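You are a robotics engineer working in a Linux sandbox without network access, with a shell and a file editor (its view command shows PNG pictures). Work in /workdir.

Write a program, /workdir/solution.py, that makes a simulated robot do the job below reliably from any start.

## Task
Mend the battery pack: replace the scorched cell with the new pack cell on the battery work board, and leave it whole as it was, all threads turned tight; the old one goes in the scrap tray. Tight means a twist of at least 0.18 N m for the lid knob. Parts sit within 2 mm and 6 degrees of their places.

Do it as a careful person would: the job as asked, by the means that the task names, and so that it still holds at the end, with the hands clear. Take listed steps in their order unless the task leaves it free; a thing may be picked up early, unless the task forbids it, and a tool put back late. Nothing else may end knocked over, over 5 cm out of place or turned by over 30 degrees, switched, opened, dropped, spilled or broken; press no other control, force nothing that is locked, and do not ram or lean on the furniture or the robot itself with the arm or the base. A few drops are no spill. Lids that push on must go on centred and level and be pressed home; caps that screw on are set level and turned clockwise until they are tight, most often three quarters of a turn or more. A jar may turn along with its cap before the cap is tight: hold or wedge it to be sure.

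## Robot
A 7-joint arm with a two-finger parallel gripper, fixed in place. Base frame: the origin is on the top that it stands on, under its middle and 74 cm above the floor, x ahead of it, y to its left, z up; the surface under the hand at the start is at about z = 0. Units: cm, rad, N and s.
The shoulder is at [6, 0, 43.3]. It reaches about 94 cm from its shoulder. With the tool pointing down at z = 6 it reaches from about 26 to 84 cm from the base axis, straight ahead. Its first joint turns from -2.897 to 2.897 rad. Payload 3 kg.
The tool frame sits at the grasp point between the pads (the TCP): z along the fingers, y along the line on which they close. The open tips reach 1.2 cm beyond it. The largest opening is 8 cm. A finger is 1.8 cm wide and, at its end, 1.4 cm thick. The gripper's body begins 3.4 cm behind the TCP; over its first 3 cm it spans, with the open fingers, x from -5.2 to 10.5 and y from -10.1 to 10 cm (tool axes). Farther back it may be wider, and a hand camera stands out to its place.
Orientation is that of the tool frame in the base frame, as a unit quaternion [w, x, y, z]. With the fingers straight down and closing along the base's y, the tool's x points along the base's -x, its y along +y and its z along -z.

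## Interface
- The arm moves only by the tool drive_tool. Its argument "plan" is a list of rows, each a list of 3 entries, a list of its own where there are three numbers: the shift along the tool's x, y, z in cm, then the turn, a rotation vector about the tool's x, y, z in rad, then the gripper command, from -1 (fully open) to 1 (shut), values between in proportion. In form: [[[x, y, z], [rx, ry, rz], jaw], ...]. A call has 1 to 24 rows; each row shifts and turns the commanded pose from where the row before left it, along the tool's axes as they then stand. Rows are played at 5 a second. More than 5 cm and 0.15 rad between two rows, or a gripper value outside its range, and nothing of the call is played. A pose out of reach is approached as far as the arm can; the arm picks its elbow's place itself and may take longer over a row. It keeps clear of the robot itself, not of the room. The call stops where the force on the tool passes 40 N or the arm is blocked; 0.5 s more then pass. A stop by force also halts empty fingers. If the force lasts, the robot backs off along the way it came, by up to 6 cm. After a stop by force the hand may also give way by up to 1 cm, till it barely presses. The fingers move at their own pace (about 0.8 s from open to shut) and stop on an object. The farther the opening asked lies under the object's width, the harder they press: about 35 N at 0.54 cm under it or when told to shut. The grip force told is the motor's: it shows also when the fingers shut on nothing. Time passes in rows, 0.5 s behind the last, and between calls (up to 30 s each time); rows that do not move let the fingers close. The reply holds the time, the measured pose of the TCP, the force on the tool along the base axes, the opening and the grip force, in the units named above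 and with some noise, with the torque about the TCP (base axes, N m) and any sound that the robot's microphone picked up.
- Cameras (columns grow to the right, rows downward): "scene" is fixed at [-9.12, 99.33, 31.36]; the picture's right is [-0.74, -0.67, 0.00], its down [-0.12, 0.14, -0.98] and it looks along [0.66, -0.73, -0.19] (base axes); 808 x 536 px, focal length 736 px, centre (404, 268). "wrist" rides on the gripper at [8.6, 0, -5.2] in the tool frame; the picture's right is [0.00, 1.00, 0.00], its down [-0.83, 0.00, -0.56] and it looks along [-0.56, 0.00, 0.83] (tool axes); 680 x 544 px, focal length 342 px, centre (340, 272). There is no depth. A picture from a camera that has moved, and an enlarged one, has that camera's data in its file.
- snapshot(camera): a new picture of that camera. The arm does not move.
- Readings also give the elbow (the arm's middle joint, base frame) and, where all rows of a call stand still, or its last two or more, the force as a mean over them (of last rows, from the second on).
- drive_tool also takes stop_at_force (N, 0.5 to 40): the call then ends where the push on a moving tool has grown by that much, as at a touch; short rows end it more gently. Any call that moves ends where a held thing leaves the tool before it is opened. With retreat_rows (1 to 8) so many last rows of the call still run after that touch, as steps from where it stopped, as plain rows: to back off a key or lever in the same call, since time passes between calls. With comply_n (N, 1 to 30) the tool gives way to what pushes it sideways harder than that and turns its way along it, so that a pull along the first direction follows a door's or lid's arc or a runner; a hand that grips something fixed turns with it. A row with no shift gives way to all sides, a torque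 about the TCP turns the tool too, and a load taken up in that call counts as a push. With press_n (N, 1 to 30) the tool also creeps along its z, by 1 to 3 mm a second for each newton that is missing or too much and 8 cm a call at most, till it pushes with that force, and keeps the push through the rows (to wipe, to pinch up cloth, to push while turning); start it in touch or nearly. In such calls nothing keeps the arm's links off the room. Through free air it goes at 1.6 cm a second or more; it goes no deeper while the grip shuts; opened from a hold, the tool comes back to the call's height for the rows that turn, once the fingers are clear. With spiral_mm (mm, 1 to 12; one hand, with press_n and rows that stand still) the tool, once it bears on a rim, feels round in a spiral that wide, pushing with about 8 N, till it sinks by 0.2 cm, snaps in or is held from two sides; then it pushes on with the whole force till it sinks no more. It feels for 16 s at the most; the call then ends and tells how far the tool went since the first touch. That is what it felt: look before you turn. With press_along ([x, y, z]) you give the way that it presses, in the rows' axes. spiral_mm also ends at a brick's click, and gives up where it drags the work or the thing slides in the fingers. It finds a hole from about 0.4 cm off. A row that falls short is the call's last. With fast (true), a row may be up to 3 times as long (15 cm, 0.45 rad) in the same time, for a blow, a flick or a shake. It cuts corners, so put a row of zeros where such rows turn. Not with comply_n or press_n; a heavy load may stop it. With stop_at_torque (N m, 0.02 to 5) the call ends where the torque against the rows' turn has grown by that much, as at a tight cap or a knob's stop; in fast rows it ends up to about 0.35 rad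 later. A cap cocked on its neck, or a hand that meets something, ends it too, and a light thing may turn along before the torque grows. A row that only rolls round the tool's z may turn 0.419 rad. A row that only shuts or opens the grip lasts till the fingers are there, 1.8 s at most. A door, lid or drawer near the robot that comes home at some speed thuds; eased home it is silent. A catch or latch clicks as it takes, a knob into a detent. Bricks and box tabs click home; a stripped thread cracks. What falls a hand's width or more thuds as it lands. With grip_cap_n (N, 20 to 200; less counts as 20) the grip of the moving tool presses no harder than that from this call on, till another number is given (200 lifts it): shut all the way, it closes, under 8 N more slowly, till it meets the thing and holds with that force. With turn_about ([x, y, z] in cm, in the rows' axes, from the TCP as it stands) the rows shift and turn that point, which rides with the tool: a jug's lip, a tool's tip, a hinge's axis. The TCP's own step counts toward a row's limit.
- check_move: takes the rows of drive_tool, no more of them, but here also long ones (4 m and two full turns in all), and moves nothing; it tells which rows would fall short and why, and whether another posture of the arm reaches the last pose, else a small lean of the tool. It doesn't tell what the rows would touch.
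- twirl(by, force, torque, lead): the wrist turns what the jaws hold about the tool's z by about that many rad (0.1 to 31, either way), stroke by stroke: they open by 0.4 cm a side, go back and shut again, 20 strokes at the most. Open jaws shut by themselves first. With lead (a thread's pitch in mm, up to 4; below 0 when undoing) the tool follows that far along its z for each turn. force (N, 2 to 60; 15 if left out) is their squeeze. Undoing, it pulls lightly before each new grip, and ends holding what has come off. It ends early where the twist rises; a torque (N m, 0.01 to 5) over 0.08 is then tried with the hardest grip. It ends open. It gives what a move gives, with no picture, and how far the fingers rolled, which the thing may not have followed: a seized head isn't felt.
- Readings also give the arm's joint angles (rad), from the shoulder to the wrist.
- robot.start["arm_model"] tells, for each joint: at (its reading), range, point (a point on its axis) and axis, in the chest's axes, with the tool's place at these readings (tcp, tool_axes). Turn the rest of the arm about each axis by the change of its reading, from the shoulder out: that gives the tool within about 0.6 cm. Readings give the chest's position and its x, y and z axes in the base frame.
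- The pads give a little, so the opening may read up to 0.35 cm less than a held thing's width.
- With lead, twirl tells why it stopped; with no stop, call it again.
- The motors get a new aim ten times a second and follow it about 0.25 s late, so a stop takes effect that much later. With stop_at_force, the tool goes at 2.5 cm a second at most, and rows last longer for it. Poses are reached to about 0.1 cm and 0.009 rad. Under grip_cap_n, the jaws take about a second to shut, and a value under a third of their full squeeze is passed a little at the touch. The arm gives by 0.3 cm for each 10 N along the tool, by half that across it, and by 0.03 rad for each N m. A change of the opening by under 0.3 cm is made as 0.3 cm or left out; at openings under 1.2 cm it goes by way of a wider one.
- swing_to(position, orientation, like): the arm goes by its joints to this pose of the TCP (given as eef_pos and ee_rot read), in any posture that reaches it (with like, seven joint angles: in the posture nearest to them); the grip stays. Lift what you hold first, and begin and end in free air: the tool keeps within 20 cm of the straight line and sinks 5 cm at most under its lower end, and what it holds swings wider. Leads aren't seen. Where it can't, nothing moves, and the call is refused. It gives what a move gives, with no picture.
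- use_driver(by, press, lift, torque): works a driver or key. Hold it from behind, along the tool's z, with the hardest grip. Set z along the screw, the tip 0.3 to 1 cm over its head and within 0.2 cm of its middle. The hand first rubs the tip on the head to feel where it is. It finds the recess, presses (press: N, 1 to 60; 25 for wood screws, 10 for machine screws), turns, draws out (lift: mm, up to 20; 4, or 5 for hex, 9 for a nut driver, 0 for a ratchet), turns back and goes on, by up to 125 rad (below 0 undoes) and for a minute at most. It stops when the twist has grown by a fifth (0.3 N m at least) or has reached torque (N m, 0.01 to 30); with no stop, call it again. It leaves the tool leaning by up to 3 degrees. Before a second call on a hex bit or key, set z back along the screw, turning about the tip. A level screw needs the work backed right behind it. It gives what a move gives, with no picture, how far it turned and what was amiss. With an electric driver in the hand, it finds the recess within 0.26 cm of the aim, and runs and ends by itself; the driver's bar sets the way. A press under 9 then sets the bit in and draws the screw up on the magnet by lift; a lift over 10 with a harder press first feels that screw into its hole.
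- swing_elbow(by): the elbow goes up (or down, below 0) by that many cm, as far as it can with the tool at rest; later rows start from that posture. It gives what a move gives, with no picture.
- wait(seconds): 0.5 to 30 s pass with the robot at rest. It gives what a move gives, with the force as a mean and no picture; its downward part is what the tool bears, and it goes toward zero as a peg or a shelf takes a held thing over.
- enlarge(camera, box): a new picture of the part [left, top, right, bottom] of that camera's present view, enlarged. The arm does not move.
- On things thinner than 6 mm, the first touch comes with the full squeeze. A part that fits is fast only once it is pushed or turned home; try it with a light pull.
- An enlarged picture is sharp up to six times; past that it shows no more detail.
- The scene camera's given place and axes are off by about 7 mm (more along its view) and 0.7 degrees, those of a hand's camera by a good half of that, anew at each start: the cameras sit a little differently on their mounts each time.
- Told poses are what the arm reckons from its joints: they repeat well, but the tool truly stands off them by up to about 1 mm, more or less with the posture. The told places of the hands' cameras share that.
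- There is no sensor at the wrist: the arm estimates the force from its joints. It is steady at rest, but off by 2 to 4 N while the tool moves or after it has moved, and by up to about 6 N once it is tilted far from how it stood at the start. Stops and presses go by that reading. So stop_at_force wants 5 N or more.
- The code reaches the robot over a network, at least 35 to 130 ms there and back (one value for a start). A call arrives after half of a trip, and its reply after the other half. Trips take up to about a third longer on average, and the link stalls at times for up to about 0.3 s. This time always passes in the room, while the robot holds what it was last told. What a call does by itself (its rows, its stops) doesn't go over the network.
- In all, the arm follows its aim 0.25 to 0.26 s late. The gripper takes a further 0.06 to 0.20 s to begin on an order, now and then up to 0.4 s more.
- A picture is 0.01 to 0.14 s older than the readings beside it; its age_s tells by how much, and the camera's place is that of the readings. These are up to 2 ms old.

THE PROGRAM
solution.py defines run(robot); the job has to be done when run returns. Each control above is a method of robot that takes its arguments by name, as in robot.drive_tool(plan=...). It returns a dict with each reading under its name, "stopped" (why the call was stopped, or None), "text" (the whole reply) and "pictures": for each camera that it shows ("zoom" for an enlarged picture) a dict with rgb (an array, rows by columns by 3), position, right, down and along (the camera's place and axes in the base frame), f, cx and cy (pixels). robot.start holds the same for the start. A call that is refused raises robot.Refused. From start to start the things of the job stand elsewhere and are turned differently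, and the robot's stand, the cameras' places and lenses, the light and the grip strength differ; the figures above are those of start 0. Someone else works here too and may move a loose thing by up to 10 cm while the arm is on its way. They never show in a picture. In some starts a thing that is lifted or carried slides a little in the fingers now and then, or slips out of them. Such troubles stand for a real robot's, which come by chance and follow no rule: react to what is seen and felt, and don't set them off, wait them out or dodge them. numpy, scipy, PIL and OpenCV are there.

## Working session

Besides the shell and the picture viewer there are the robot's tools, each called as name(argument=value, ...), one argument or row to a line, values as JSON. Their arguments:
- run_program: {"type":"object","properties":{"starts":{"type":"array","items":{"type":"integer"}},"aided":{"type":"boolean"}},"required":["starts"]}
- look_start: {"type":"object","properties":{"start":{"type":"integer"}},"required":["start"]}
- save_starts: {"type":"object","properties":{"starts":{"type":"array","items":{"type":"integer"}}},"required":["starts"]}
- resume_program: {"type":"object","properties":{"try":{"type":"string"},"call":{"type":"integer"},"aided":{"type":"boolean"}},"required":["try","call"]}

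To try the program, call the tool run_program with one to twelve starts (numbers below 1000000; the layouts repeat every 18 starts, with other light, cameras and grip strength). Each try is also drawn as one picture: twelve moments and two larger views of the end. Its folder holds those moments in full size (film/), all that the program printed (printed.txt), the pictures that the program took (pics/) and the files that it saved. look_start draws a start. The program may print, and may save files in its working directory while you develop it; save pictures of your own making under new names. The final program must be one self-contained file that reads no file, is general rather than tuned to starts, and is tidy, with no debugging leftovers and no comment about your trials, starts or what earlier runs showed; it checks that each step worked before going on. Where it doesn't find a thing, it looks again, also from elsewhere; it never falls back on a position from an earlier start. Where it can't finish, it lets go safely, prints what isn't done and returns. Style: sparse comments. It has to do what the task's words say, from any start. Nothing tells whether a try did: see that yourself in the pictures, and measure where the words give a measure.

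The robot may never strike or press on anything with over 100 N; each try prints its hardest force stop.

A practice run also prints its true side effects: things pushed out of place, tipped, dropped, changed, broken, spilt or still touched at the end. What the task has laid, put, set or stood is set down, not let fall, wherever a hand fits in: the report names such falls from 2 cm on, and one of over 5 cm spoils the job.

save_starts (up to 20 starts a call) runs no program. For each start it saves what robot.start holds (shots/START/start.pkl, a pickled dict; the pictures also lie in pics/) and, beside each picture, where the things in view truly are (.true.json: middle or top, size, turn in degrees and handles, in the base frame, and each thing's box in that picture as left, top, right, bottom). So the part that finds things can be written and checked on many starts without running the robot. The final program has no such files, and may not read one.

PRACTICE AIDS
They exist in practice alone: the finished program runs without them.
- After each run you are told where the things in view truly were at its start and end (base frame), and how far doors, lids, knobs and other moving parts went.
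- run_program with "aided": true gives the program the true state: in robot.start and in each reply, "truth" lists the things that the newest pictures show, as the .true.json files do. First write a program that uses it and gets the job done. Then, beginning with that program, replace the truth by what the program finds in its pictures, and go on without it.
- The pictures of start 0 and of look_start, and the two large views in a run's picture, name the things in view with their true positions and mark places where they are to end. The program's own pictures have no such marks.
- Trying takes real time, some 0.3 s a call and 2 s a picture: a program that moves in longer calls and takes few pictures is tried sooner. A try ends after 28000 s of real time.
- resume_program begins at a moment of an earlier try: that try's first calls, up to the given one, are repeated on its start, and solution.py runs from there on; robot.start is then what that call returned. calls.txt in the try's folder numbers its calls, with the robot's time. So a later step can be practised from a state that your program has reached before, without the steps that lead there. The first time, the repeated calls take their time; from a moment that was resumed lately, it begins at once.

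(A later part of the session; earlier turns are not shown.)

```bash
cd /workdir && cat src/d_world.py src/e_hand.py
```

```text
# Knowing what stands where

GRID_X, GRID_Y = np.arange(-45, 45.1), np.arange(-22, 15.1)
TALL, FAINT_OUTLINE = 12., .07


class Observer:
    """Keeps track of the things on the bench and moves the hand among them."""

    def __init__(self, robot):
        self.robot, self.arm = robot, Arm(robot)
        self.bench, self.case = Body(BENCH), Body(CASE)
        self.tray, self.lid = Body(TRAY, name='scrap tray'), Body(LID, name='lid')
        self.contact, self.new = Body(CONTACT, name='contact board'), Body(CELL, name='new cell')
        self.old, self.cells = Body(OLD_CELL, name='scorched cell'), []
        self.knobs = [Body(KNOB, name=f'{which} lid knob') for which in ('first', 'second')]
        self.held = self.grip = self.ground = None

    def things(self, *without):
        bodies = (self.bench, self.case, self.tray, self.lid, self.contact, self.new, self.old, *self.cells, *self.knobs)
        return [body for body in bodies if body.T is not None and body not in (self.held, *without)]

    def space(self, *without):
        points = [apply(body.T, body.shape.skin) for body in self.things(*without)]
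        return Space(np.vstack([apply(self.bench.T, LEAFLET), *points]))

    def local(self, P):
        return apply(inv(self.bench.T), P)

    def in_tray(self, p):
        return self.tray.T is not None and (np.abs(apply(inv(self.tray.T), p)[:2]) < [5.4, 3.9]).all()

    def level(self, p):
        """The height of what a thing at p would rest on."""
        if self.in_tray(p):
            return self.tray.T[2, 3] + TRAY_FLOOR
        x, y, _ = self.local(p)
        return BOARD_TOP if abs(x) < 29 and abs(y - 5) < 10 else 0.

    def in_work_area(self, p):
        x, y, _ = self.local(p)
        return abs(x) < 55 and -30 < y < (15.3 if abs(x) < 26 else 24)

    def seat(self, x, z):
        return self.case.T @ flat(x, 0, z)

    def travel(self, goal):
        """Goes up, across and down to goal, as low as leaves room; False where something is in the way down."""
        arm, space = self.arm, self.space()
        arm.resync()
        boxes, step = hand_boxes(arm.opening), 2.5 if self.held else 3.5

        def room(tool):
            gap = space.gaps(tool, boxes).min()
            return min(gap, space.gaps(tool @ self.grip, self.held.shape.boxes).min()) if self.held else gap

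        margin = min(1.2, max(.45, min(room(arm.aim), room(goal)) - .05))
        for z in np.arange(max(arm.aim[2, 3], goal[2, 3]), 46):
            over = [frame([*T[:2, 3], z], T[:3, :3]) for T in (arm.aim, goal)]
            if all(room(tool) > margin for tool in [over[0], *glide(*over, .8)]):
                break
        else:
            raise Trouble('there is no free way for the hand')
        low = flat(z=np.clip(TALL, goal[2, 3], z) - goal[2, 3]) @ goal
        if not arm.go(*over, low, step=step):
            raise Trouble('the arm did not get through')
        if arm.go(goal, step=.5, stop_at_force=14):
            return True
        arm.go(low, step=1.2)
        return False

    def view_of(self, p, height, yaw):
        """A picture of the place p from above, facing as nearly along yaw as there is room for."""
        space = self.space()
        options = product((0, 5, 10, 16), (0, 6, 14), np.arange(-3, 3.1, .5))
        for back, extra, turn in sorted(options, key=lambda option: option[0] + option[1] + 12 * abs(option[2])):
            tool = flat(p[0], p[1], height + extra, yaw + turn) @ flat(-back) @ DOWN
            if reachable(tool) and space.gaps(tool, hand_boxes(8)).min() > 1.5:
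                self.travel(tool)
                return self.arm.look()
        raise Trouble('a place cannot be looked at')

    def views_of(self, p, height):
        """Pictures of the place p from three sides."""
        turns = np.array([-2.1, 0, 2.1]) * (1 if wrist_turn(self.arm.aim) < 0 else -1)
        return [self.view_of(p, height, mid_heading(p) + turn) for turn in turns]

    def find_bench(self):
        arm, scene = self.arm, Camera()
        arm.open(8)
        arm.rise(max(38 - arm.aim[2, 3], 0), step=3)
        for attempt in range(8):
            if attempt % 4 == 0:
                score, T = match_bench(View(self.robot.snapshot(camera='scene')['pictures']['scene'], scene), step=1.)
            else:
                azimuth = (attempt % 4 - 2) * .9
                arm.go(flat(yaw=azimuth) @ flat(45, 0, 45) @ DOWN)
                score, T = match_bench(arm.look(), step=1.)
            tools = [T @ flat(z=38, yaw=yaw) @ DOWN for yaw in (0, np.pi / 2, np.pi)]
            tools = [tool for tool in tools if reachable(tool)]
            if score > .9 and tools and arm.go(min(tools, key=lambda tool: abs(wrist_turn(tool)))):
                view = arm.look()
                balance(view, match_bench(view, T)[1])
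                score, T = match_bench(view, T, .3)
                if score > 1.1:
                    self.assume_pack(T)
                    return view
        raise Trouble('the battery pack was not found')

    def assume_pack(self, T):
        self.bench.T = self.case.T = T
        self.lid.T = self.seat(0, LID_SEAT)
        for knob, x in zip(self.knobs, STUDS):
            knob.T = self.seat(x, KNOB_SEAT)

    def measure_pack(self, views):
        """Measures the closed pack and the hand camera's mount together."""
        mount = [.4, .4, .4, .01, .01, .01]
        fit(views, [(knob, [1, 1, 0, 0, 0, 0]) for knob in self.knobs], [self.lid], (1., .7, .5, .3), mount)
        a, b = (knob.T[:2, 3] for knob in self.knobs)
        self.assume_pack(flat(*(a + b) / 2, 0, np.arctan2(*(b - a)[::-1])))
        for knob in self.knobs:
            self.align_lobes(knob, views)
        loose = [(body, [1, 1, 0, 0, 0, .1]) for body in (*self.knobs, self.lid, self.case)]
        shares = fit(views, loose, [self.bench], (.3, .2, .12, .06), mount)
        return min(shares) > .4 and norm(self.case.T[:3, 3] - self.bench.T[:3, 3]) < .3

    def survey(self):
        """Measures the pack from all round, maps the bench and finds the tray and the new cell."""
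        self.arm.camera.fix = np.eye(4)
        views = [self.find_bench()]
        stands = [(-4, -11, 28, np.pi / 2), (4, -1, 21, -np.pi / 2), (-7, 1, 19, 0), (6, -3, 19, np.pi), (0, 0, 16.5, 0)]
        for tool in sorted((self.bench.T @ flat(*stand) @ DOWN for stand in stands), key=wrist_turn):
            views.append(self.view_of(tool[:3, 3], tool[2, 3], heading(tool)))
        if not self.measure_pack(views):
            return False
        self.contact.T = self.seat(0, CONTACT_SEAT)
        self.cells = [Body(CELL, self.seat(x, CELL_SEAT)) for x in SLOTS]
        self.map_ground(views)
        self.search(self.tray, views)
        self.search(self.new, views)
        return True

    def map_ground(self, views):
        """Notes, on a grid round the pack, the height of bare table and bare board."""
        x, y = np.meshgrid(GRID_X, GRID_Y)
        on_board = (np.abs(x) < 29) & (np.abs(y - 5) < 10)
        self.ground = np.full(x.shape, np.nan)
        for colour, z, where in (('wood', 0, ~on_board), ('board', BOARD_TOP, on_board)):
            for view in views:
                image = cv2.GaussianBlur(share(cv2.blur(view.rgb, (3, 3)), colour) * view.clear(), (0, 0), 1.5)
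                self.ground[where & (view.plan(image, self.bench.T @ flat(z=z), GRID_X, GRID_Y) > .7)] = z

    def footprint(self, body, margin):
        """The cells of the grid that lie within margin of a thing."""
        cells = (self.local(apply(body.T, body.shape.corners))[:, :2] - [GRID_X[0], GRID_Y[0]]).round().astype(np.int32)
        mask = cv2.fillConvexPoly(np.zeros(self.ground.shape, np.uint8), cv2.convexHull(cells), 1)
        return cv2.dilate(mask, cv2.getStructuringElement(cv2.MORPH_ELLIPSE, (2 * margin + 1,) * 2)) > 0

    def align_lobes(self, knob, views):
        trials = []
        for yaw in np.arange(-2, 2) * TURN / 32:
            trial = Body(KNOB, knob.T @ flat(yaw=yaw))
            quality = fit(views, [(trial, [.3, .3, 0, 0, 0, .1])], self.things(knob), (.3, .12, .06))[0]
            trials.append((quality, trial.T))
        quality, knob.T = max(trials, key=first)
        return quality

    def measure(self, body, views, reach=.5):
        """Corrects the pose of a resting thing; False, with the pose kept, where it is not seen there."""
        before = body.T
        slack = [1, 1, 0, 0, 0, .3 * (body.shape.order < 9 or abs(body.T[2, 2]) < .9)]
        quality = fit(views, [(body, slack, flat(*body.middle))], self.things(body), (reach, reach / 2, .12, .06))[0]
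        if body.shape is KNOB and abs(body.T[2, 2]) > .9:
            quality = self.align_lobes(body, views)
        if quality < .45:
            body.T = before
        return quality >= .45

    def resting(self, shape, T):
        """The nearest pose in which a thing lies flat on the ground."""
        middle, up = apply(T, shape.middle), T[2, :3]
        sides = lift(circle(1., 16)[1::2] if shape is KNOB else circle(1., 4), 0)
        if shape.order > 8:
            T = T @ flat(yaw=np.arctan2(up[1], up[0]))
            up = T[2, :3]
        rest = max([*sides, [0, 0, 1], [0, 0, -1]], key=lambda rest: up @ rest)
        turn = unit(np.cross(rest, up)) * np.arccos(min(up @ rest, 1))
        return shape.standing(shape.posed(middle, T @ twist([0, 0, 0, *turn])), self.level(middle))

    def rough_poses(self, shape, views):
        """Resting and leaning poses whose silhouettes agree with the patches of the shape's colour, best first."""
        patches, found = [Patches(view, shape, self.things()) for view in views], ([], [])
        for p, view in whereabouts(patches, shape, self.level, self.in_work_area)[:3]:
            nearest = sorted(patches, key=lambda own: norm(own.view.project(p) - own.view.centre) / 40
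                             + norm(own.view.T[:3, 3] - p))[:3]
            for leaning, group in enumerate(attitudes(shape)):
                for attitude in group:
                    trial = Body(shape, shape.posed(p, attitude))
                    for _ in range(0 if leaning else 2):
                        height = apply(shape.standing(trial.T, self.level(trial.middle)), shape.middle)[2]
                        trial.T = shape.posed(view.on_level(view.project(p), height)[0], attitude)
                    agreement = overlay(nearest, trial, 1 if leaning else 1e-3)
                    if agreement > .3 and self.in_work_area(trial.middle):
                        found[leaning].append((agreement, trial.T))
        return [sorted(group, key=first, reverse=True) for group in found]

    def recognise(self, shape, views, last=None):
        """The pose of a missing thing in the views, however it lies, or None."""
        others, trials = self.things(), []
        reaches = (min(.4 * shape.radius, 1), .5, .25, .12, .06)
        phases = [flat(yaw=yaw) for yaw in np.arange(3 if shape is KNOB else 1) * TURN / 24]

        def refine(T, leaning, agreement):
            trial = Body(shape, T if leaning else self.resting(shape, T))
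            if leaning:
                loose = trial, [1, 1, 1, .2, .2, .3 * (shape.order < 9)], T @ flat(*shape.middle)
            else:
                loose = trial, [1, 1, 0, 0, 0, .3 * (shape.order < 9 or abs(T[2, 2]) < .7)], flat(*trial.middle)
            trials.append((agreement * fit(views, [loose], others, reaches)[0] * (1 if leaning else 1.2), trial.T))
            return trial.T

        for leaning, group in enumerate(self.rough_poses(shape, views)):
            for (agreement, T), phase in product(group[:2], phases):
                for start in [T] if shape is TRAY else [T, Body(shape, T).turned_over()]:
                    found = refine(start @ phase, leaning, agreement)
                    corners = apply(found, shape.corners)
                    if leaning and corners[:, 2].min() < self.level(corners.mean(0)) + .6:
                        refine(found, False, agreement)
        if last is not None:
            refine(last, True, .7)
        score, T = max(trials, key=first, default=(0, None))
        return T if score > .25 else None

    def look_closely(self, shape, T):
        top = apply(T, shape.corners)[:, 2].max()
        return self.recognise(shape, self.views_of(apply(T, shape.middle), np.clip(top + 7, 17, 24)), T)

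    def search(self, body, views=()):
        """Finds a thing in the views or where it was last, or else looks for it all over the bench."""
        shape, last, body.T = body.shape, body.T, None
        T = self.recognise(shape, views) if views else self.look_closely(shape, last)
        along, views = heading(self.bench.T), []
        stands = [(apply(self.bench.T, [x, y, 0]), 28, along + quarters * np.pi / 2) for x, y, quarters in
                  ((0, -13, 1), (-24, -13, 1), (-18, 2, 2), (0, 3, -1), (18, 2, 0), (24, -13, 1), (-10, 4, 0), (10, 4, 2),
                   (-38, 0, 0), (38, 0, 2))]
        if last is not None:
            stands = [(apply(last, shape.middle), 28, heading(self.arm.aim) + turn) for turn in (0, 2.5)] + stands
        while T is None:
            if not stands:
                raise Trouble(f'the {body.name} was not found')
            views.append(self.view_of(*stands.pop(0)))
            resting, leaning = self.rough_poses(shape, views[-2:])
            for _, rough in (resting or leaning)[:1]:
                T = self.look_closely(shape, rough)
        body.T = T
        if last is not None and shape.order == 1 and T[:3, 0] @ last[:3, 0] < 0:
            body.T = T @ flat(yaw=np.pi)
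        if shape.order > 8:
            if T[2, 2] < -.7:
                body.T = body.turned_over()
            body.T = body.T @ flat(yaw=np.arctan2(body.T[2, 1], body.T[2, 0]))
        if shape is CELL:
            self.find_plus_end(body)

    def find_plus_end(self, cell):
        """Turns a cell's frame so that z points to the end with the button."""
        outlines = []
        for z, way in ((CELL_LENGTH, 1), (0, -1)):
            end, axis, outline = apply(cell.T, [0, 0, z]), way * cell.T[:3, 2], FAINT_OUTLINE
            if axis[2] > -.4:
                yaw = heading(self.arm.aim) if axis[2] > .9 else np.arctan2(-axis[1], -axis[0])
                view = self.view_of(end + 5 * axis, end[2] + 7, yaw)
                self.measure(cell, [view])
                face = cell.T @ flat(z=z)
                if in_sight(view, view.clear(), apply(face, lift(circle(.5), 0)), self.things(cell)).all():
                    outline = button_outline(self.arm.zoom(view, face[:3, 3]), face)
            outlines.append(outline)
        if outlines[1] > outlines[0]:
            cell.T = cell.turned_over()

    def inspect_case(self):
        """Looks along the pack with an empty hand and measures where the case now stands."""
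        for attempt in range(3):
            yaws = heading(self.case.T) + np.array([0, np.pi])
            yaw = min(yaws, key=lambda yaw: abs(wrap(yaw - heading(self.arm.aim))))
            view = self.view_of(self.case.T[:3, 3], 16.5 + 3 * attempt, yaw + attempt * np.pi / 2)
            if self.measure(self.case, [view], .3 + .3 * attempt):
                return view
        raise Trouble('the case is not where it was')


# Taking things and setting them down

SPARE = 1.4
LEANS = (0, .26, -.26, .52, -.52, .79, -.79, 1.05, -1.05)
PAD_SPOTS = ((0, 0), (0, .4), (0, .7), (.35, .87), (-.35, .87), (.6, .62), (-.6, .62))


def usual_grasps(shape):
    """Ways to hold an upright part: a cost and the tool's pose in the part's frame."""
    turns = [np.pi / 8] if shape is KNOB else [0] if shape.order > 1 else [0, np.pi]
    leans = (0, .2, -.2, .35, .5) if shape is OLD_CELL else (0,)
    return [(rank + 3 * abs(lean), flat(z=z, yaw=turn) @ pitch(lean) @ DOWN)
            for (rank, z), turn, lean in product(enumerate(shape.holds), turns, leans)]


def ways_to_right(shape, T):
    """Ways to take a part however it lies and to set it down turned about the line on which the fingers close.

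    Each gives a cost, the quarter turns then left to do, the grasp, its width and the pose in which to let go.
    """
    T = shape.standing(T, 0)
    own, ways = Space(apply(T, shape.skin)), {}
    falls = shape.order < 9
    for number, (spin, (pinch, width)) in enumerate(product(shape.variants(np.eye(4)), shape.pinches)):
        pinch, boxes = spin @ pinch, hand_boxes(width + .5)
        line, point = (T @ pinch)[:3, 1], (T @ pinch)[:3, 3]
        if abs(line[2]) > (.72 if shape.order == 1 else .4):
            continue
        rests = [pitch(quarter * np.pi / 2) @ inv(pinch) for quarter in range(4)]
        releases = [(shape.turns_from_upright(rest), abs(short), shape.standing(pitch(short) @ rest, 0))
                    for rest in rests if shape.turns_from_upright(rest) is not None
                    for short in ((0, .26, -.26) if falls else (0,))]
        down = unit(line * line[2] - [0, 0, 1])
        for side, lean, (aside, back) in product((1, -1) if shape.order == 1 else (1,), LEANS, PAD_SPOTS):
            tool = frame(point, np.c_[np.cross(side * line, down), side * line, down]) @ pitch(lean) @ flat(aside, 0, -back)
            if own.gaps(tool, boxes).min() < .19:
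                continue
            grasp = inv(T) @ tool
            cost = abs(aside) + back + abs(lean) + 4 * abs(line[2]) + .1 * norm(pinch[:3, 3] - shape.middle)
            for turns, short, release in releases:
                hover = max(.25 - lowest(release @ grasp, boxes).min(), 0)
                if hover <= .75 * falls and (release @ grasp)[2, 2] < -.45:
                    total = cost + 8 * turns + 3 * hover + 4 * short + np.arccos(-(release @ grasp)[2, 2].clip(-1, 1)) ** 2
                    way, key = (total, turns, grasp, width, flat(z=hover) @ release), (number, side, lean, turns)
                    ways[key] = min(ways.get(key, way), way, key=first)
    return sorted(ways.values(), key=first)


class Handler(Observer):
    """Takes things, watches them in the fingers and sets them down."""

    def __init__(self, robot):
        super().__init__(robot)
        self.seen_grip = self.grip_quality = None

    def free_places(self, body, release=np.eye(4)):
        """Poses, each with a cost, at which a part can be let go in that attitude: in the tray or on bare ground."""
        shape, yaws = body.shape, np.arange(8) * TURN / 8
        release = flat(*-apply(release, shape.middle)[:2]) @ release
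        if body is self.old:
            room = [4.9, 3.4] - np.abs(apply(release, shape.corners)[:, :2]).max()
            return [(.3 * np.hypot(x, y), self.tray.T @ flat(*room * [x, y], TRAY_FLOOR, yaw) @ release)
                    for x, y, yaw in product(np.linspace(-1, 1, 5), (-1, 0, 1), yaws)]
        taken = np.any([self.footprint(other, 6 if other in (self.new, self.tray) else 3)
                        for other in self.things(body, self.bench)], 0)
        spots = []
        for yaw, z in product(yaws, (0, BOARD_TOP)):
            outline = self.footprint(Body(shape, self.bench.T @ flat(yaw=yaw) @ release), 1)
            bare = cv2.erode(np.uint8((self.ground == z) & ~taken), np.uint8(outline), borderValue=0,
                             anchor=(-int(GRID_X[0]), -int(GRID_Y[0])))
            spots += [(GRID_X[j], GRID_Y[i], z, yaw) for i, j in np.argwhere(bare)]
        spots = np.reshape(spots, (-1, 4))
        costs = .05 * norm(spots[:, :2] - self.local(body.middle)[:2], axis=1) + .15 * np.maximum(spots[:, 1] - 4, 0)
        thinned = np.unique((np.linspace(0, 1, min(len(spots), 400), endpoint=False) ** 3 * len(spots)).astype(int))
        return [(costs[i], self.bench.T @ flat(*spots[i]) @ release) for i in np.argsort(costs, kind='stable')[thinned]]

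    def ranked(self, space, poses, grasps, width):
        """Poses of a part with their costs, best first, where the hand has room for each of the grasps."""
        now = wrist_turn(self.arm.aim)
        options = [(cost + sum(space.cost(T @ grasp, width + SPARE) for grasp in grasps)
                    + .1 * abs(wrist_turn(T @ grasps[0]) - now), T) for cost, T in poses]
        return sorted((option for option in options if np.isfinite(option[0])), key=first)

    def pick(self, body, goals=None):
        """Tries to take a part upright, so that it can be put at one of the goals; gives that goal, or None."""
        shape, space, options = body.shape, self.space(body), []
        for cost, grasp in usual_grasps(shape) if tilt(body.T) < .35 else ():
            starts = self.ranked(space, [(cost, T) for T in shape.variants(body.T, 24)], [grasp], shape.width)
            ends = self.ranked(space, goals, [grasp], shape.width) if starts and goals else starts
            if ends:
                options.append((starts[0][0] + ends[0][0], starts[0][1], grasp, ends[0][1]))
        if options:
            _, body.T, grasp, goal = min(options, key=first)
            return goal if self.take(body, grasp, shape.width) else None
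        if not self.rearrange(body):
            self.search(body)
        return None

    def rearrange(self, body):
        """Sets down a part that lies badly nearer to upright, or else where that can be done; False if there is no way."""
        ways, refused = ways_to_right(body.shape, body.T), []
        space, rest = self.space(), self.space(body)
        options = [(cost + space.cost(body.T @ grasp, width + SPARE), turns, grasp, width, release)
                   for cost, turns, grasp, width, release in ways]
        for cost, turns, grasp, width, release in sorted(options, key=first):
            tool = body.T @ grasp
            if not np.isfinite(cost) or len(refused) > 15:
                break
            if any(np.allclose(tool[:3, :3], R, atol=.1) for R in refused):
                continue
            grasps = [grasp, ways[0][2]] if turns > ways[0][1] else [grasp]
            goals = self.ranked(rest, self.free_places(body, release), grasps, width) if self.arm.can_reach(tool) else []
            for _, goal in goals[:40:5]:
                if self.arm.can_reach(tool, *(goal @ grasp for grasp in grasps)):
                    if self.take(body, grasp, width) and not self.set_down(goal):
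                        self.park(release)
                    return True
            refused.append(tool[:3, :3])
        return False

    def take(self, body, grasp, width):
        """Goes to a part, grips it and draws it up clear of what is round it."""
        arm, planned = self.arm, body.T
        arm.open(width + SPARE)
        if not (self.travel(planned @ grasp @ flat(z=-5)) and self.measure(body, [arm.look()])):
            self.search(body)
            return False
        tool = body.T @ grasp
        if norm(body.T[:3, 3] - planned[:3, 3]) > .6 or self.space(body).gaps(tool, hand_boxes(width + SPARE)).min() < .08:
            return False
        if arm.go(tool @ flat(z=-2.5), tool, step=.6, stop_at_force=10):
            arm.settle(tool, turn=body.shape.order == 1, within=.03 if body.middle[2] > 5 else .08)
            if self.seize(body, width):
                self.draw_out()
                return True
        self.let_go(width)
        self.search(body)
        return False

    def seize(self, body, width):
        """Shuts the fingers on a resting part and notes how it sits in them."""
        arm = self.arm
        if abs(arm.close() - width) > .3:
            return False
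        view = arm.look()
        line = view.tool[:3, 1]
        body.T = rough = flat(*line * (line @ (view.tool[:3, 3] - body.middle))) @ body.T
        if body.shape is KNOB and tilt(body.T) < .3:
            self.align_lobes(body, [view])
        roll = .015 * (body.shape.order > 8 and tilt(body.T) < .3)
        slack = [.2, .1, 0, roll, roll, 0 if roll else .05]
        quality = fit([view], [(body, slack, flat(*view.tool[:3, 3], heading(view.tool)))], self.things(body), (.3, .15, .06))[0]
        if quality < .3 or norm(body.T[:3, 3] - rough[:3, 3]) > .5:
            body.T = rough
        self.held, self.grip, arm.holding = body, inv(view.tool) @ body.T, arm.opening
        self.grip_quality, self.seen_grip = self.fit_grip(view, self.grip)
        return True

    def draw_out(self):
        space, body = self.space(), self.held
        clear = (z for z in np.arange(1, 11, .5) if space.gaps(flat(z=z) @ body.T, body.shape.boxes).min() > .7)
        self.arm.rise(next(clear, 11), step=.6)

    def fit_grip(self, view, grip, freedom=1.):
        trial = Body(self.held.shape, view.tool @ grip)
        slack = freedom * np.array([.5, .05, .5, .02 if trial.shape.order > 8 else .002, .1, .02])
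        quality = fit([view], [(trial, slack, view.tool)], (), (.5, .25, .12, .06))[0]
        return quality, inv(view.tool) @ trial.T

    def check_grip(self):
        """Looks whether the held part has slid in the fingers, and notes how it sits then."""
        view = self.arm.look()
        unmoved = max(self.fit_grip(view, grip, 1e-5)[0] for grip in (self.grip, self.seen_grip))
        quality, seen = self.fit_grip(view, self.seen_grip)
        if quality < .7 * self.grip_quality:
            slides = [twist([x, 0, z, 0, angle, 0]) for x, z, angle in product((-.6, 0, .6), (-.2, .4, 1), (-.2, 0, .2))]
            quality, seen = max([(quality, seen), *(self.fit_grip(view, slide @ self.seen_grip) for slide in slides)], key=first)
        if .85 * quality > unmoved and quality > .5 * self.grip_quality:
            self.grip = self.seen_grip = seen
        self.held.T = view.tool @ self.grip
        return view

    def let_go(self, width=None):
        arm = self.arm
        if self.held:
            self.held.T = arm.pose @ self.grip
        self.held = None
        arm.open((width or arm.opening) + SPARE)
        arm.go(arm.aim @ flat(z=-4.5), step=1.2)

    def set_down(self, goal):
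        """Lets the held part down at goal and sees that it stays there; False, still holding it, where that is not free."""
        arm, body, tray = self.arm, self.held, self.tray.T
        arrived = self.travel(flat(z=2.2) @ goal @ inv(self.grip))
        view = self.check_grip()
        if body is self.old:
            if not self.measure(self.tray, [view]):
                self.search(self.tray)
            if not np.allclose(self.tray.T[:2], tray[:2], atol=.3):
                return False
        tool = goal @ inv(self.grip)
        if arrived and arm.go(flat(z=.8) @ tool, step=.6, stop_at_force=12):
            arm.go(flat(z=-.1) @ tool, step=.3, stop_at_force=8)
        if arm.pose[2, 3] > tool[2, 3] + .6:
            arm.rise(2)
            self.ground[self.footprint(Body(body.shape, goal), 2)] = np.nan
            return False
        self.let_go()
        body.T = self.resting(body.shape, body.T)
        if not self.measure(body, [arm.look()]):
            self.search(body)
        return True

    def park(self, release=np.eye(4)):
        body, arm = self.held, self.arm
        for _ in range(4):
            grasp = inv(self.grip)
            goals = (T for _, T in self.ranked(self.space(), self.free_places(body, release), [grasp], arm.opening)[:100:5])
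            goal = next((T for T in goals if (T @ grasp)[2, 2] < -.99 or arm.can_reach(T @ grasp)), None)
            if goal is not None and self.set_down(goal):
                return
        raise Trouble(f'there is no free place for the {body.name}')

    def persist(self, attempt, *args):
        """Repeats an attempt till it succeeds, finding the part again whenever it has slipped."""
        for _ in range(10):
            try:
                if attempt(*args):
                    return
            except Lost:
                body = self.held
                self.let_go(body.shape.width)
                self.search(body)
        raise Trouble('repeated attempts failed')
```

```bash
cd /workdir && cat src/f_job.py src/z_dev.py x3.py
```

```text
# The job

STROKE = 5.4
KNOB_LOOSE = KNOB_SEAT + 4 * THREAD


class Mender(Handler):
    def __init__(self, robot):
        super().__init__(robot)
        self.slot = None

    def in_pack(self, part):
        return (np.abs(apply(inv(self.case.T) @ part.T, part.shape.skin)[:, :2]) < [9.5, 3.7]).all(1).any()

    def on_stud(self, part):
        x, y, z = apply(inv(self.case.T), part.T[:3, 3])
        return part.shape is KNOB and np.hypot(abs(x) - STUDS[1], y) < .5 and z > LID_SEAT and tilt(part.T) < .35

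    def fetch(self, part):
        """Tries to get a part into the hand, upright."""
        if not self.on_stud(part):
            return self.pick(part) is not None
        if self.unscrew(part):
            self.draw_out()
        return self.held is part

    def remove(self, part):
        if self.in_pack(part) and self.fetch(part):
            self.park()
        return not self.in_pack(part)

    # Knobs

    def reach_knob(self, knob, turn):
        """Brings the open fingers round a knob on its stud, with the wrist turned so far from its middle."""
        arm = self.arm

        def tool():
            return upright(knob.T[:3, 3] + [0, 0, KNOB.holds[0]], mid_heading(knob.T[:3, 3]) + turn)

        arm.open(KNOB.width + SPARE)
        if self.travel(flat(z=3) @ tool()) and self.measure(knob, [arm.look()]):
            if arm.go(flat(z=1.5) @ tool(), tool(), step=.6, stop_at_force=10):
                arm.settle(tool())
                return True
            arm.rise(3)
        self.search(knob)
        return False

    def grip_knob(self, knob, **options):
        if abs(self.arm.close(**options) - KNOB.width) < .35:
            return True
        self.let_go(KNOB.width)
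        self.search(knob)
        return False

    def turn_knob(self, knob, angle):
        """Turns the gripped knob counter-clockwise, following its thread."""
        rise = min(THREAD * angle / TURN, KNOB_LOOSE + .03 - knob.T[2, 3])
        self.arm.roll(angle, rise)
        knob.T = flat(z=rise) @ knob.T

    def unscrew(self, knob):
        """Turns a knob off its stud and ends holding it."""
        arm = self.arm
        if not self.reach_knob(knob, -STROKE / 2):
            return False
        for _ in range(9):
            if not self.grip_knob(knob):
                return False
            self.turn_knob(knob, STROKE)
            if knob.T[2, 3] > KNOB_LOOSE and self.comes_off(knob):
                return True
            arm.open(KNOB.width + 1.2)
            arm.roll(-STROKE)
        raise Trouble('a lid knob does not come off')

    def comes_off(self, knob):
        """Lifts the gripped knob a little and sees whether the pack stays behind."""
        arm, stud = self.arm, knob.T[:3, 3]
        knob.T = flat(*arm.pose[:2, 3], arm.pose[2, 3] - KNOB.holds[0])
        if not self.seize(knob, KNOB.width):
            return False
        lid, others = Body(LID, self.lid.T), self.things(self.lid)
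        fit([arm.look()], [(lid, [.1, .1, .05, 0, .005, .005])], [*others, knob], (.3, .12, .06))
        before = lid.T
        arm.rise(.5, step=.25)
        view = arm.look()
        knob.T = view.tool @ self.grip
        fit([view], [(lid, [.02, .02, .3, .005, .03, .002])], [*others, knob], (.5, .25, .12, .06))
        if apply(lid.T @ inv(before), stud)[2] - stud[2] < .17:
            return True
        arm.rise(-.5, step=.25)
        knob.T, self.held = flat(*stud), None
        return False

    def screw_on(self, knob, x):
        """Fetches a knob, sets it on its stud and runs it most of the way down."""
        arm = self.arm
        self.inspect_case()
        if not self.fetch(knob):
            return False
        stud = self.seat(x, KNOB_LOOSE)[:3, 3]
        yaw = mid_heading(stud) + STROKE / 2 + wrap(heading(arm.pose @ self.grip) - heading(arm.pose))
        if not self.insert(flat(*stud, yaw), STUD_TOP):
            return False
        axis = flat(*(arm.aim @ self.grip)[:3, 3])
        start = inv(axis) @ arm.aim
        arm.follow([axis @ flat(z=-s * THREAD * STROKE / TURN, yaw=-s * STROKE) @ start for s in np.linspace(0, 1, 41)[1:]])
        self.let_go()
        knob.T = self.seat(x, KNOB_LOOSE - THREAD * STROKE / TURN)
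        if not self.reach_knob(knob, STROKE / 2):
            return False
        for stroke in range(3):
            if stroke:
                arm.roll(-.2)
                arm.roll(STROKE)
                arm.settle(knob.T @ flat(z=KNOB.holds[0]))
            if not self.grip_knob(knob):
                return False
            self.turn_knob(knob, .2 - STROKE)
            arm.open(KNOB.width + 1.2)
        self.let_go(KNOB.width)
        return True

    def tighten(self, knob):
        """Turns a knob till the fingers slide round it, which takes about twice the twist asked for."""
        arm = self.arm
        if not self.reach_knob(knob, STROKE / 2):
            return False
        for _ in range(10):
            if wrist_turn(arm.aim) < -1.5:
                arm.roll(STROKE / 2 - wrist_turn(arm.aim))
            arm.settle(knob.T @ flat(z=KNOB.holds[0]))
            if not self.grip_knob(knob, grip_cap_n=35):
                return False
            if arm.roll(-2 - wrist_turn(arm.aim), 0, .12, stop_at_torque=.3):
                arm.open(KNOB.width + 1.2)
                continue
            self.align_lobes(knob, [arm.look()])
            before = heading(knob.T)
            arm.roll(-.4, 0, .1)
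            arm.stay(3)
            arm.open(KNOB.width + 1.2)
            seen = self.align_lobes(knob, [arm.look()]) > .5
            if seen and -wrap(heading(knob.T) - before + .25, TURN / 8) + .25 < .2:
                self.let_go(KNOB.width)
                return True
        self.let_go(KNOB.width)
        return False

    def fasten(self, knob, x):
        if self.on_stud(knob) and self.tighten(knob) and self.sits(knob, x, KNOB_SEAT):
            return True
        self.persist(self.screw_on, knob, x)
        return False

    # Cells

    def find_scorched(self):
        """Notes the slot whose cell has no white ring."""
        view = self.inspect_case()
        rings = [apply(self.seat(x, CELL_SEAT), lift(circle(.53), 6.45)) for x in SLOTS]
        whiteness = [np.median(sample(view.rgb, view.project(ring)).min(1)) for ring in rings]
        darkest, second = np.argsort(whiteness)[:2]
        if whiteness[darkest] > .5 * whiteness[second]:
            self.view_of(self.case.T[:3, 3], 20, heading(self.arm.aim) + np.pi)
            return False
        self.slot = SLOTS[darkest]
        self.cells = [Body(CELL, self.seat(x, CELL_SEAT)) for x in SLOTS if x != self.slot]
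        self.old.T = self.seat(self.slot, CELL_SEAT)
        return True

    def scrap(self):
        if not self.measure(self.tray, [self.view_of(self.tray.middle, 20, heading(self.arm.aim))]):
            self.search(self.tray)
        if self.pick(self.old, self.free_places(self.old)) is not None:
            self.park()
        return self.in_tray(self.old.middle)

    def renew(self):
        return self.mount(self.new, self.slot, CELL_SEAT, SLOT_RIM)

    # Putting parts in

    def lower_on(self, seat, entry, feel):
        """Lowers the held part to its seat, which it first meets with its foot at the height entry."""
        arm, shape = self.arm, self.held.shape
        tool, depth = seat @ inv(self.grip), entry + .25 - seat[2, 3]
        if not arm.go(flat(z=depth + 1) @ tool, flat(z=depth) @ tool, step=.8, stop_at_force=10):
            return False
        arm.settle(flat(z=depth) @ tool, self.grip[:3, 3], turn=shape.order == 1)

        def left():
            return (arm.pose @ self.grip)[2, 3] - seat[2, 3]

        arm.rise(-left() - .1, step=.3, stop_at_force=9)
        if left() < (.12 if shape is KNOB else .4):
            return True
        if left() > depth - .7:
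            if not feel:
                return False
            arm.stay(10, press_n=8, spiral_mm=2)
        arm.rise(-left() - .1, step=.3, stop_at_force=9)
        return left() < (.3 if shape is KNOB else .4)

    def insert(self, seat, entry):
        """Brings the held part to its seat; where it does not go in, parks it."""
        arm, part = self.arm, self.held
        place, hover = inv(self.case.T) @ seat, max(entry, CONTACT_SEAT) + 1.2 - seat[2, 3]
        aside = flat(y=-2.3 * (part is self.new), z=hover)
        for attempt in range(4):
            if not self.travel(self.case.T @ aside @ place @ inv(self.grip)):
                break
            view = self.check_grip()
            if attempt:
                self.measure(self.case, [view], .3)
            seat = self.case.T @ place
            arm.go(flat(z=hover) @ seat @ inv(self.grip), step=1.5)
            if self.lower_on(seat, entry, attempt > 0):
                return True
            arm.rise(seat[2, 3] + hover - (arm.pose @ self.grip)[2, 3], step=.6)
        self.park()
        return False

    def mount(self, part, x, z, entry):
        self.inspect_case()
        seat = self.pick(part, [(0, T) for T in part.shape.variants(self.seat(x, z))])
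        if seat is None or not self.insert(seat, entry):
            return False
        self.let_go()
        return self.sits(part, x, z)

    def sits(self, part, x, z):
        """Looks along the pack and at its side to see whether a part is in its place, the right way up."""
        shape, views = part.shape, [self.inspect_case()]
        views.append(self.view_of(self.seat(x, 0) @ [0, -6, 0, 1], 16.5, heading(self.case.T) + np.pi / 2))
        part.T = seat = self.seat(x, z)
        if shape is KNOB:
            self.align_lobes(part, views)
        quality = fit(views, [(part, [.3, .3, .3, .03, .03, .03 * (shape.order < 9)])], self.things(part))[0]
        if quality < .55:
            self.search(part)
        elif shape is CELL:
            self.find_plus_end(part)
        raised = (apply(part.T, shape.corners) - apply(seat, shape.corners))[:, 2]
        return norm(part.T[:2, 3] - seat[:2, 3]) < .25 and np.abs(raised).max() < (.25 if shape is KNOB else .35)

    # The whole

    def steps(self):
        """What there is to do, in order: a description, an attempt and its arguments."""
        knobs = list(zip(self.knobs, STUDS))
        return [('find the pack, the new cell and the tray', self.survey),
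                *((f'take off the {part.name}', self.remove, part) for part in (*self.knobs, self.lid, self.contact)),
                ('tell which cell is scorched', self.find_scorched),
                ('put the scorched cell in the tray', self.scrap),
                ('put the new cell in', self.renew),
                ('put back the contact board', self.mount, self.contact, 0, CONTACT_SEAT, STUD_TOP - .2),
                ('put back the lid', self.mount, self.lid, 0, LID_SEAT, STUD_TOP),
                *((f'screw on the {knob.name}', self.screw_on, knob, x) for knob, x in knobs),
                *((f'tighten the {knob.name}', self.fasten, knob, x) for knob, x in (*knobs[::-1], knobs[1]))]

    def withdraw(self):
        """Sets down what is still held and takes the hand away."""
        arm = self.arm
        with suppress(Trouble, Lost, self.robot.Refused):
            if self.held:
                self.park()
        with suppress(Lost, self.robot.Refused):
            if arm.holding:
                arm.rise(-arm.aim[2, 3], step=.5, stop_at_force=8)
        with suppress(self.robot.Refused):
            if arm.jaw == 1:
                self.let_go()
            arm.rise(max(26 - arm.aim[2, 3], 0), step=2)


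def run(robot):
    mender = Mender(robot)
    steps = mender.steps()
    try:
        while steps:
            mender.persist(*steps[0][1:])
            steps.pop(0)
    except (Trouble, robot.Refused) as trouble:
        print(f'Stopped: {trouble}. Not done:', '; '.join(dict.fromkeys(step[0] for step in steps)))
    mender.withdraw()


import time as _time, pickle as _pickle, traceback as _tb, builtins as _b
np.set_printoptions(suppress=True, precision=3, linewidth=200)
_f = open('log.txt', 'w')
def print(*a):
    _f.write(' '.join(str(x) for x in a) + '\n'); _f.flush()
    if str(a[0]).startswith('Stopped'): _b.print(*a)
class _Robot:
    def __init__(s, r):
        s.r, s.start, s.Refused, s.n, s.rec, s.t0, s.job, s.truth = r, r.start, r.Refused, 0, [], _time.time(), None, None
        s.rec.append(('start', {}, s.slim(r.start)))
    def slim(s, r):
        r = dict(r)
        if r.get('pictures'): r['pictures'] = {c: {k: v for k, v in p.items() if k != 'rgb'} for c, p in r['pictures'].items()}
        return r
    def __getattr__(s, name):
        def call(**k):
            r = getattr(s.r, name)(**k); s.n += 1; s.rec.append((name, k, s.slim(r)))
            if r.get('truth'): s.truth = r['truth']
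            if 'eef_pos' in r:
                extra = [l for l in r['text'].split('\n') if l and not l.startswith(('chest', 'elbow', 'truth', 'time', 'eef', 'ee_', 'force', 'mean', 'ft_', 'grip_', 'joint', 'stops so'))]
                a = s.job.arm; w, x, y, z = r['ee_rot']; T = frame(r['eef_pos'], Rotation.from_quat([x, y, z, w]).as_matrix())
                loc = s.job.local(T[:3, 3]) if s.job.bench.T is not None else T[:3, 3]
                print(f"#{s.n} {r['time']} {name[:5]} {len(k.get('plan', ()))}", {a: b for a, b in k.items() if a != 'plan'} or '', loc.round(2), 'w%.2f' % wrist_turn(T), 'e', (T - a.aim)[:3, 3].round(2), (untwist(T @ inv(a.aim))[3:] * 1e3).round(), 'F', r['force'], r['ft_torque'][2], 'g', r['grip_width'], r['grip_force'], 'q7', r['joint angles'][6], ' | '.join(extra)[:160])
            else: print(f'#{s.n} {name}', '' if name == 'snapshot' else r['text'][:120])
            return r
        return call
def _pose(job, T):
    if T is None or job.bench.T is None: return None
    L = inv(job.bench.T) @ T
    return np.r_[L[:3, 3], np.degrees([heading(L), tilt(L)])].round(2)
def _wrap(name):
    fn = getattr(Mender, name)
    def w(self, *a, **k):
        b = a[0] if a and isinstance(a[0], Body) else self.held
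        nm = (b.name or 'case') if b else ''
        t = _time.process_time()
        if name not in _QUIET: print('>>', name, nm)
        r = fn(self, *a, **k)
        print('<<', name, nm, r if isinstance(r, (bool, int, float, np.bool_, np.floating)) else '', _pose(self, b.T) if b else '', 'cpu %.1f' % (_time.process_time() - t),
              *(('grip', (untwist(DOWN @ self.grip @ flat(yaw=-heading(DOWN @ self.grip))) * [1, 1, 1, 57.3, 57.3, 57.3])[:5].round(2), 'seen', (untwist(DOWN @ self.seen_grip @ flat(yaw=-heading(DOWN @ self.seen_grip))) * [1, 1, 1, 57.3, 57.3, 57.3])[:5].round(2), round(self.grip_quality, 2)) if name in ('seize', 'check_grip') and self.held else ()))
        if name == 'survey': print('CAM', untwist(self.arm.camera.fix), self.arm.camera.gain, self.bench.T[:3, 3], _pose(self, self.tray.T), _pose(self, self.new.T))
        if name in ('search', 'sits'): print('TRUTH', [(t['name'], self.local(t['centre']).round(1), t.get('tilt')) for t in self.robot.truth or () if 'centre' in t and t['name'][:4] != 'batt'])
        return r
    setattr(Mender, name, w)
_QUIET = ('measure', 'seize', 'check_grip', 'comes_off', 'sits', 'ring_contrast')
for _n in 'survey search find_plus_end look_closely measure take seize check_grip pick set_down park rearrange unscrew comes_off find_scorched scrap remove lower_on insert mount sits screw_on tighten withdraw'.split():
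    _wrap(_n)
_fit = fit
def fit(views, loose, *a, **k):
    q = _fit(views, loose, *a, **k)
    import sys
    who = sys._getframe(1).f_code.co_name
    if who not in ('align_lobes', '<genexpr>', 'refine'): print('   fit', who, np.round(q, 2))
    return q
_bo = button_outline
def button_outline(view, T):
    r = _bo(view, T); print('   outline', round(float(r), 3), view.T.tolist() and '', (inv(view.T) @ T)[:3].round(4).tolist()); return r
_init = Mender.__init__
def _i(self, robot): robot.job = self; _init(self, robot)
Mender.__init__ = _i
_run = run
def run(robot):
    r = _Robot(robot)
    try: _run(r)
    except Exception: print(_tb.format_exc()); _b.print('EXC', _tb.format_exc()[-300:])
    finally:
        print('END', r.n, 'calls', round(_time.time() - r.t0), 's real')
        _pickle.dump(r.rec, open('rec.pkl', 'wb'))

def _steps(job):
    def flip():
        c = job.new
        for k in range(2):
            if tilt(c.T) < .3: c.T = c.turned_over()
            for i in range(5):
                if tilt(c.T) < .3: break
                job.rearrange(c)
                keep = c.T; job.find_plus_end(c)
                print('BELIEF', round(tilt(keep), 2), 'seen', round(tilt(c.T), 2), 'flipped', keep[:3, 2] @ c.T[:3, 2] < 0, [t['tilt'] for t in job.robot.truth if t['name'] == 'pack cell'])
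                if keep[:3, 2] @ c.T[:3, 2] < 0: c.T = c.turned_over()
        return True
    return [('s', job.survey), ('f', flip)]
Mender.steps = _steps
```

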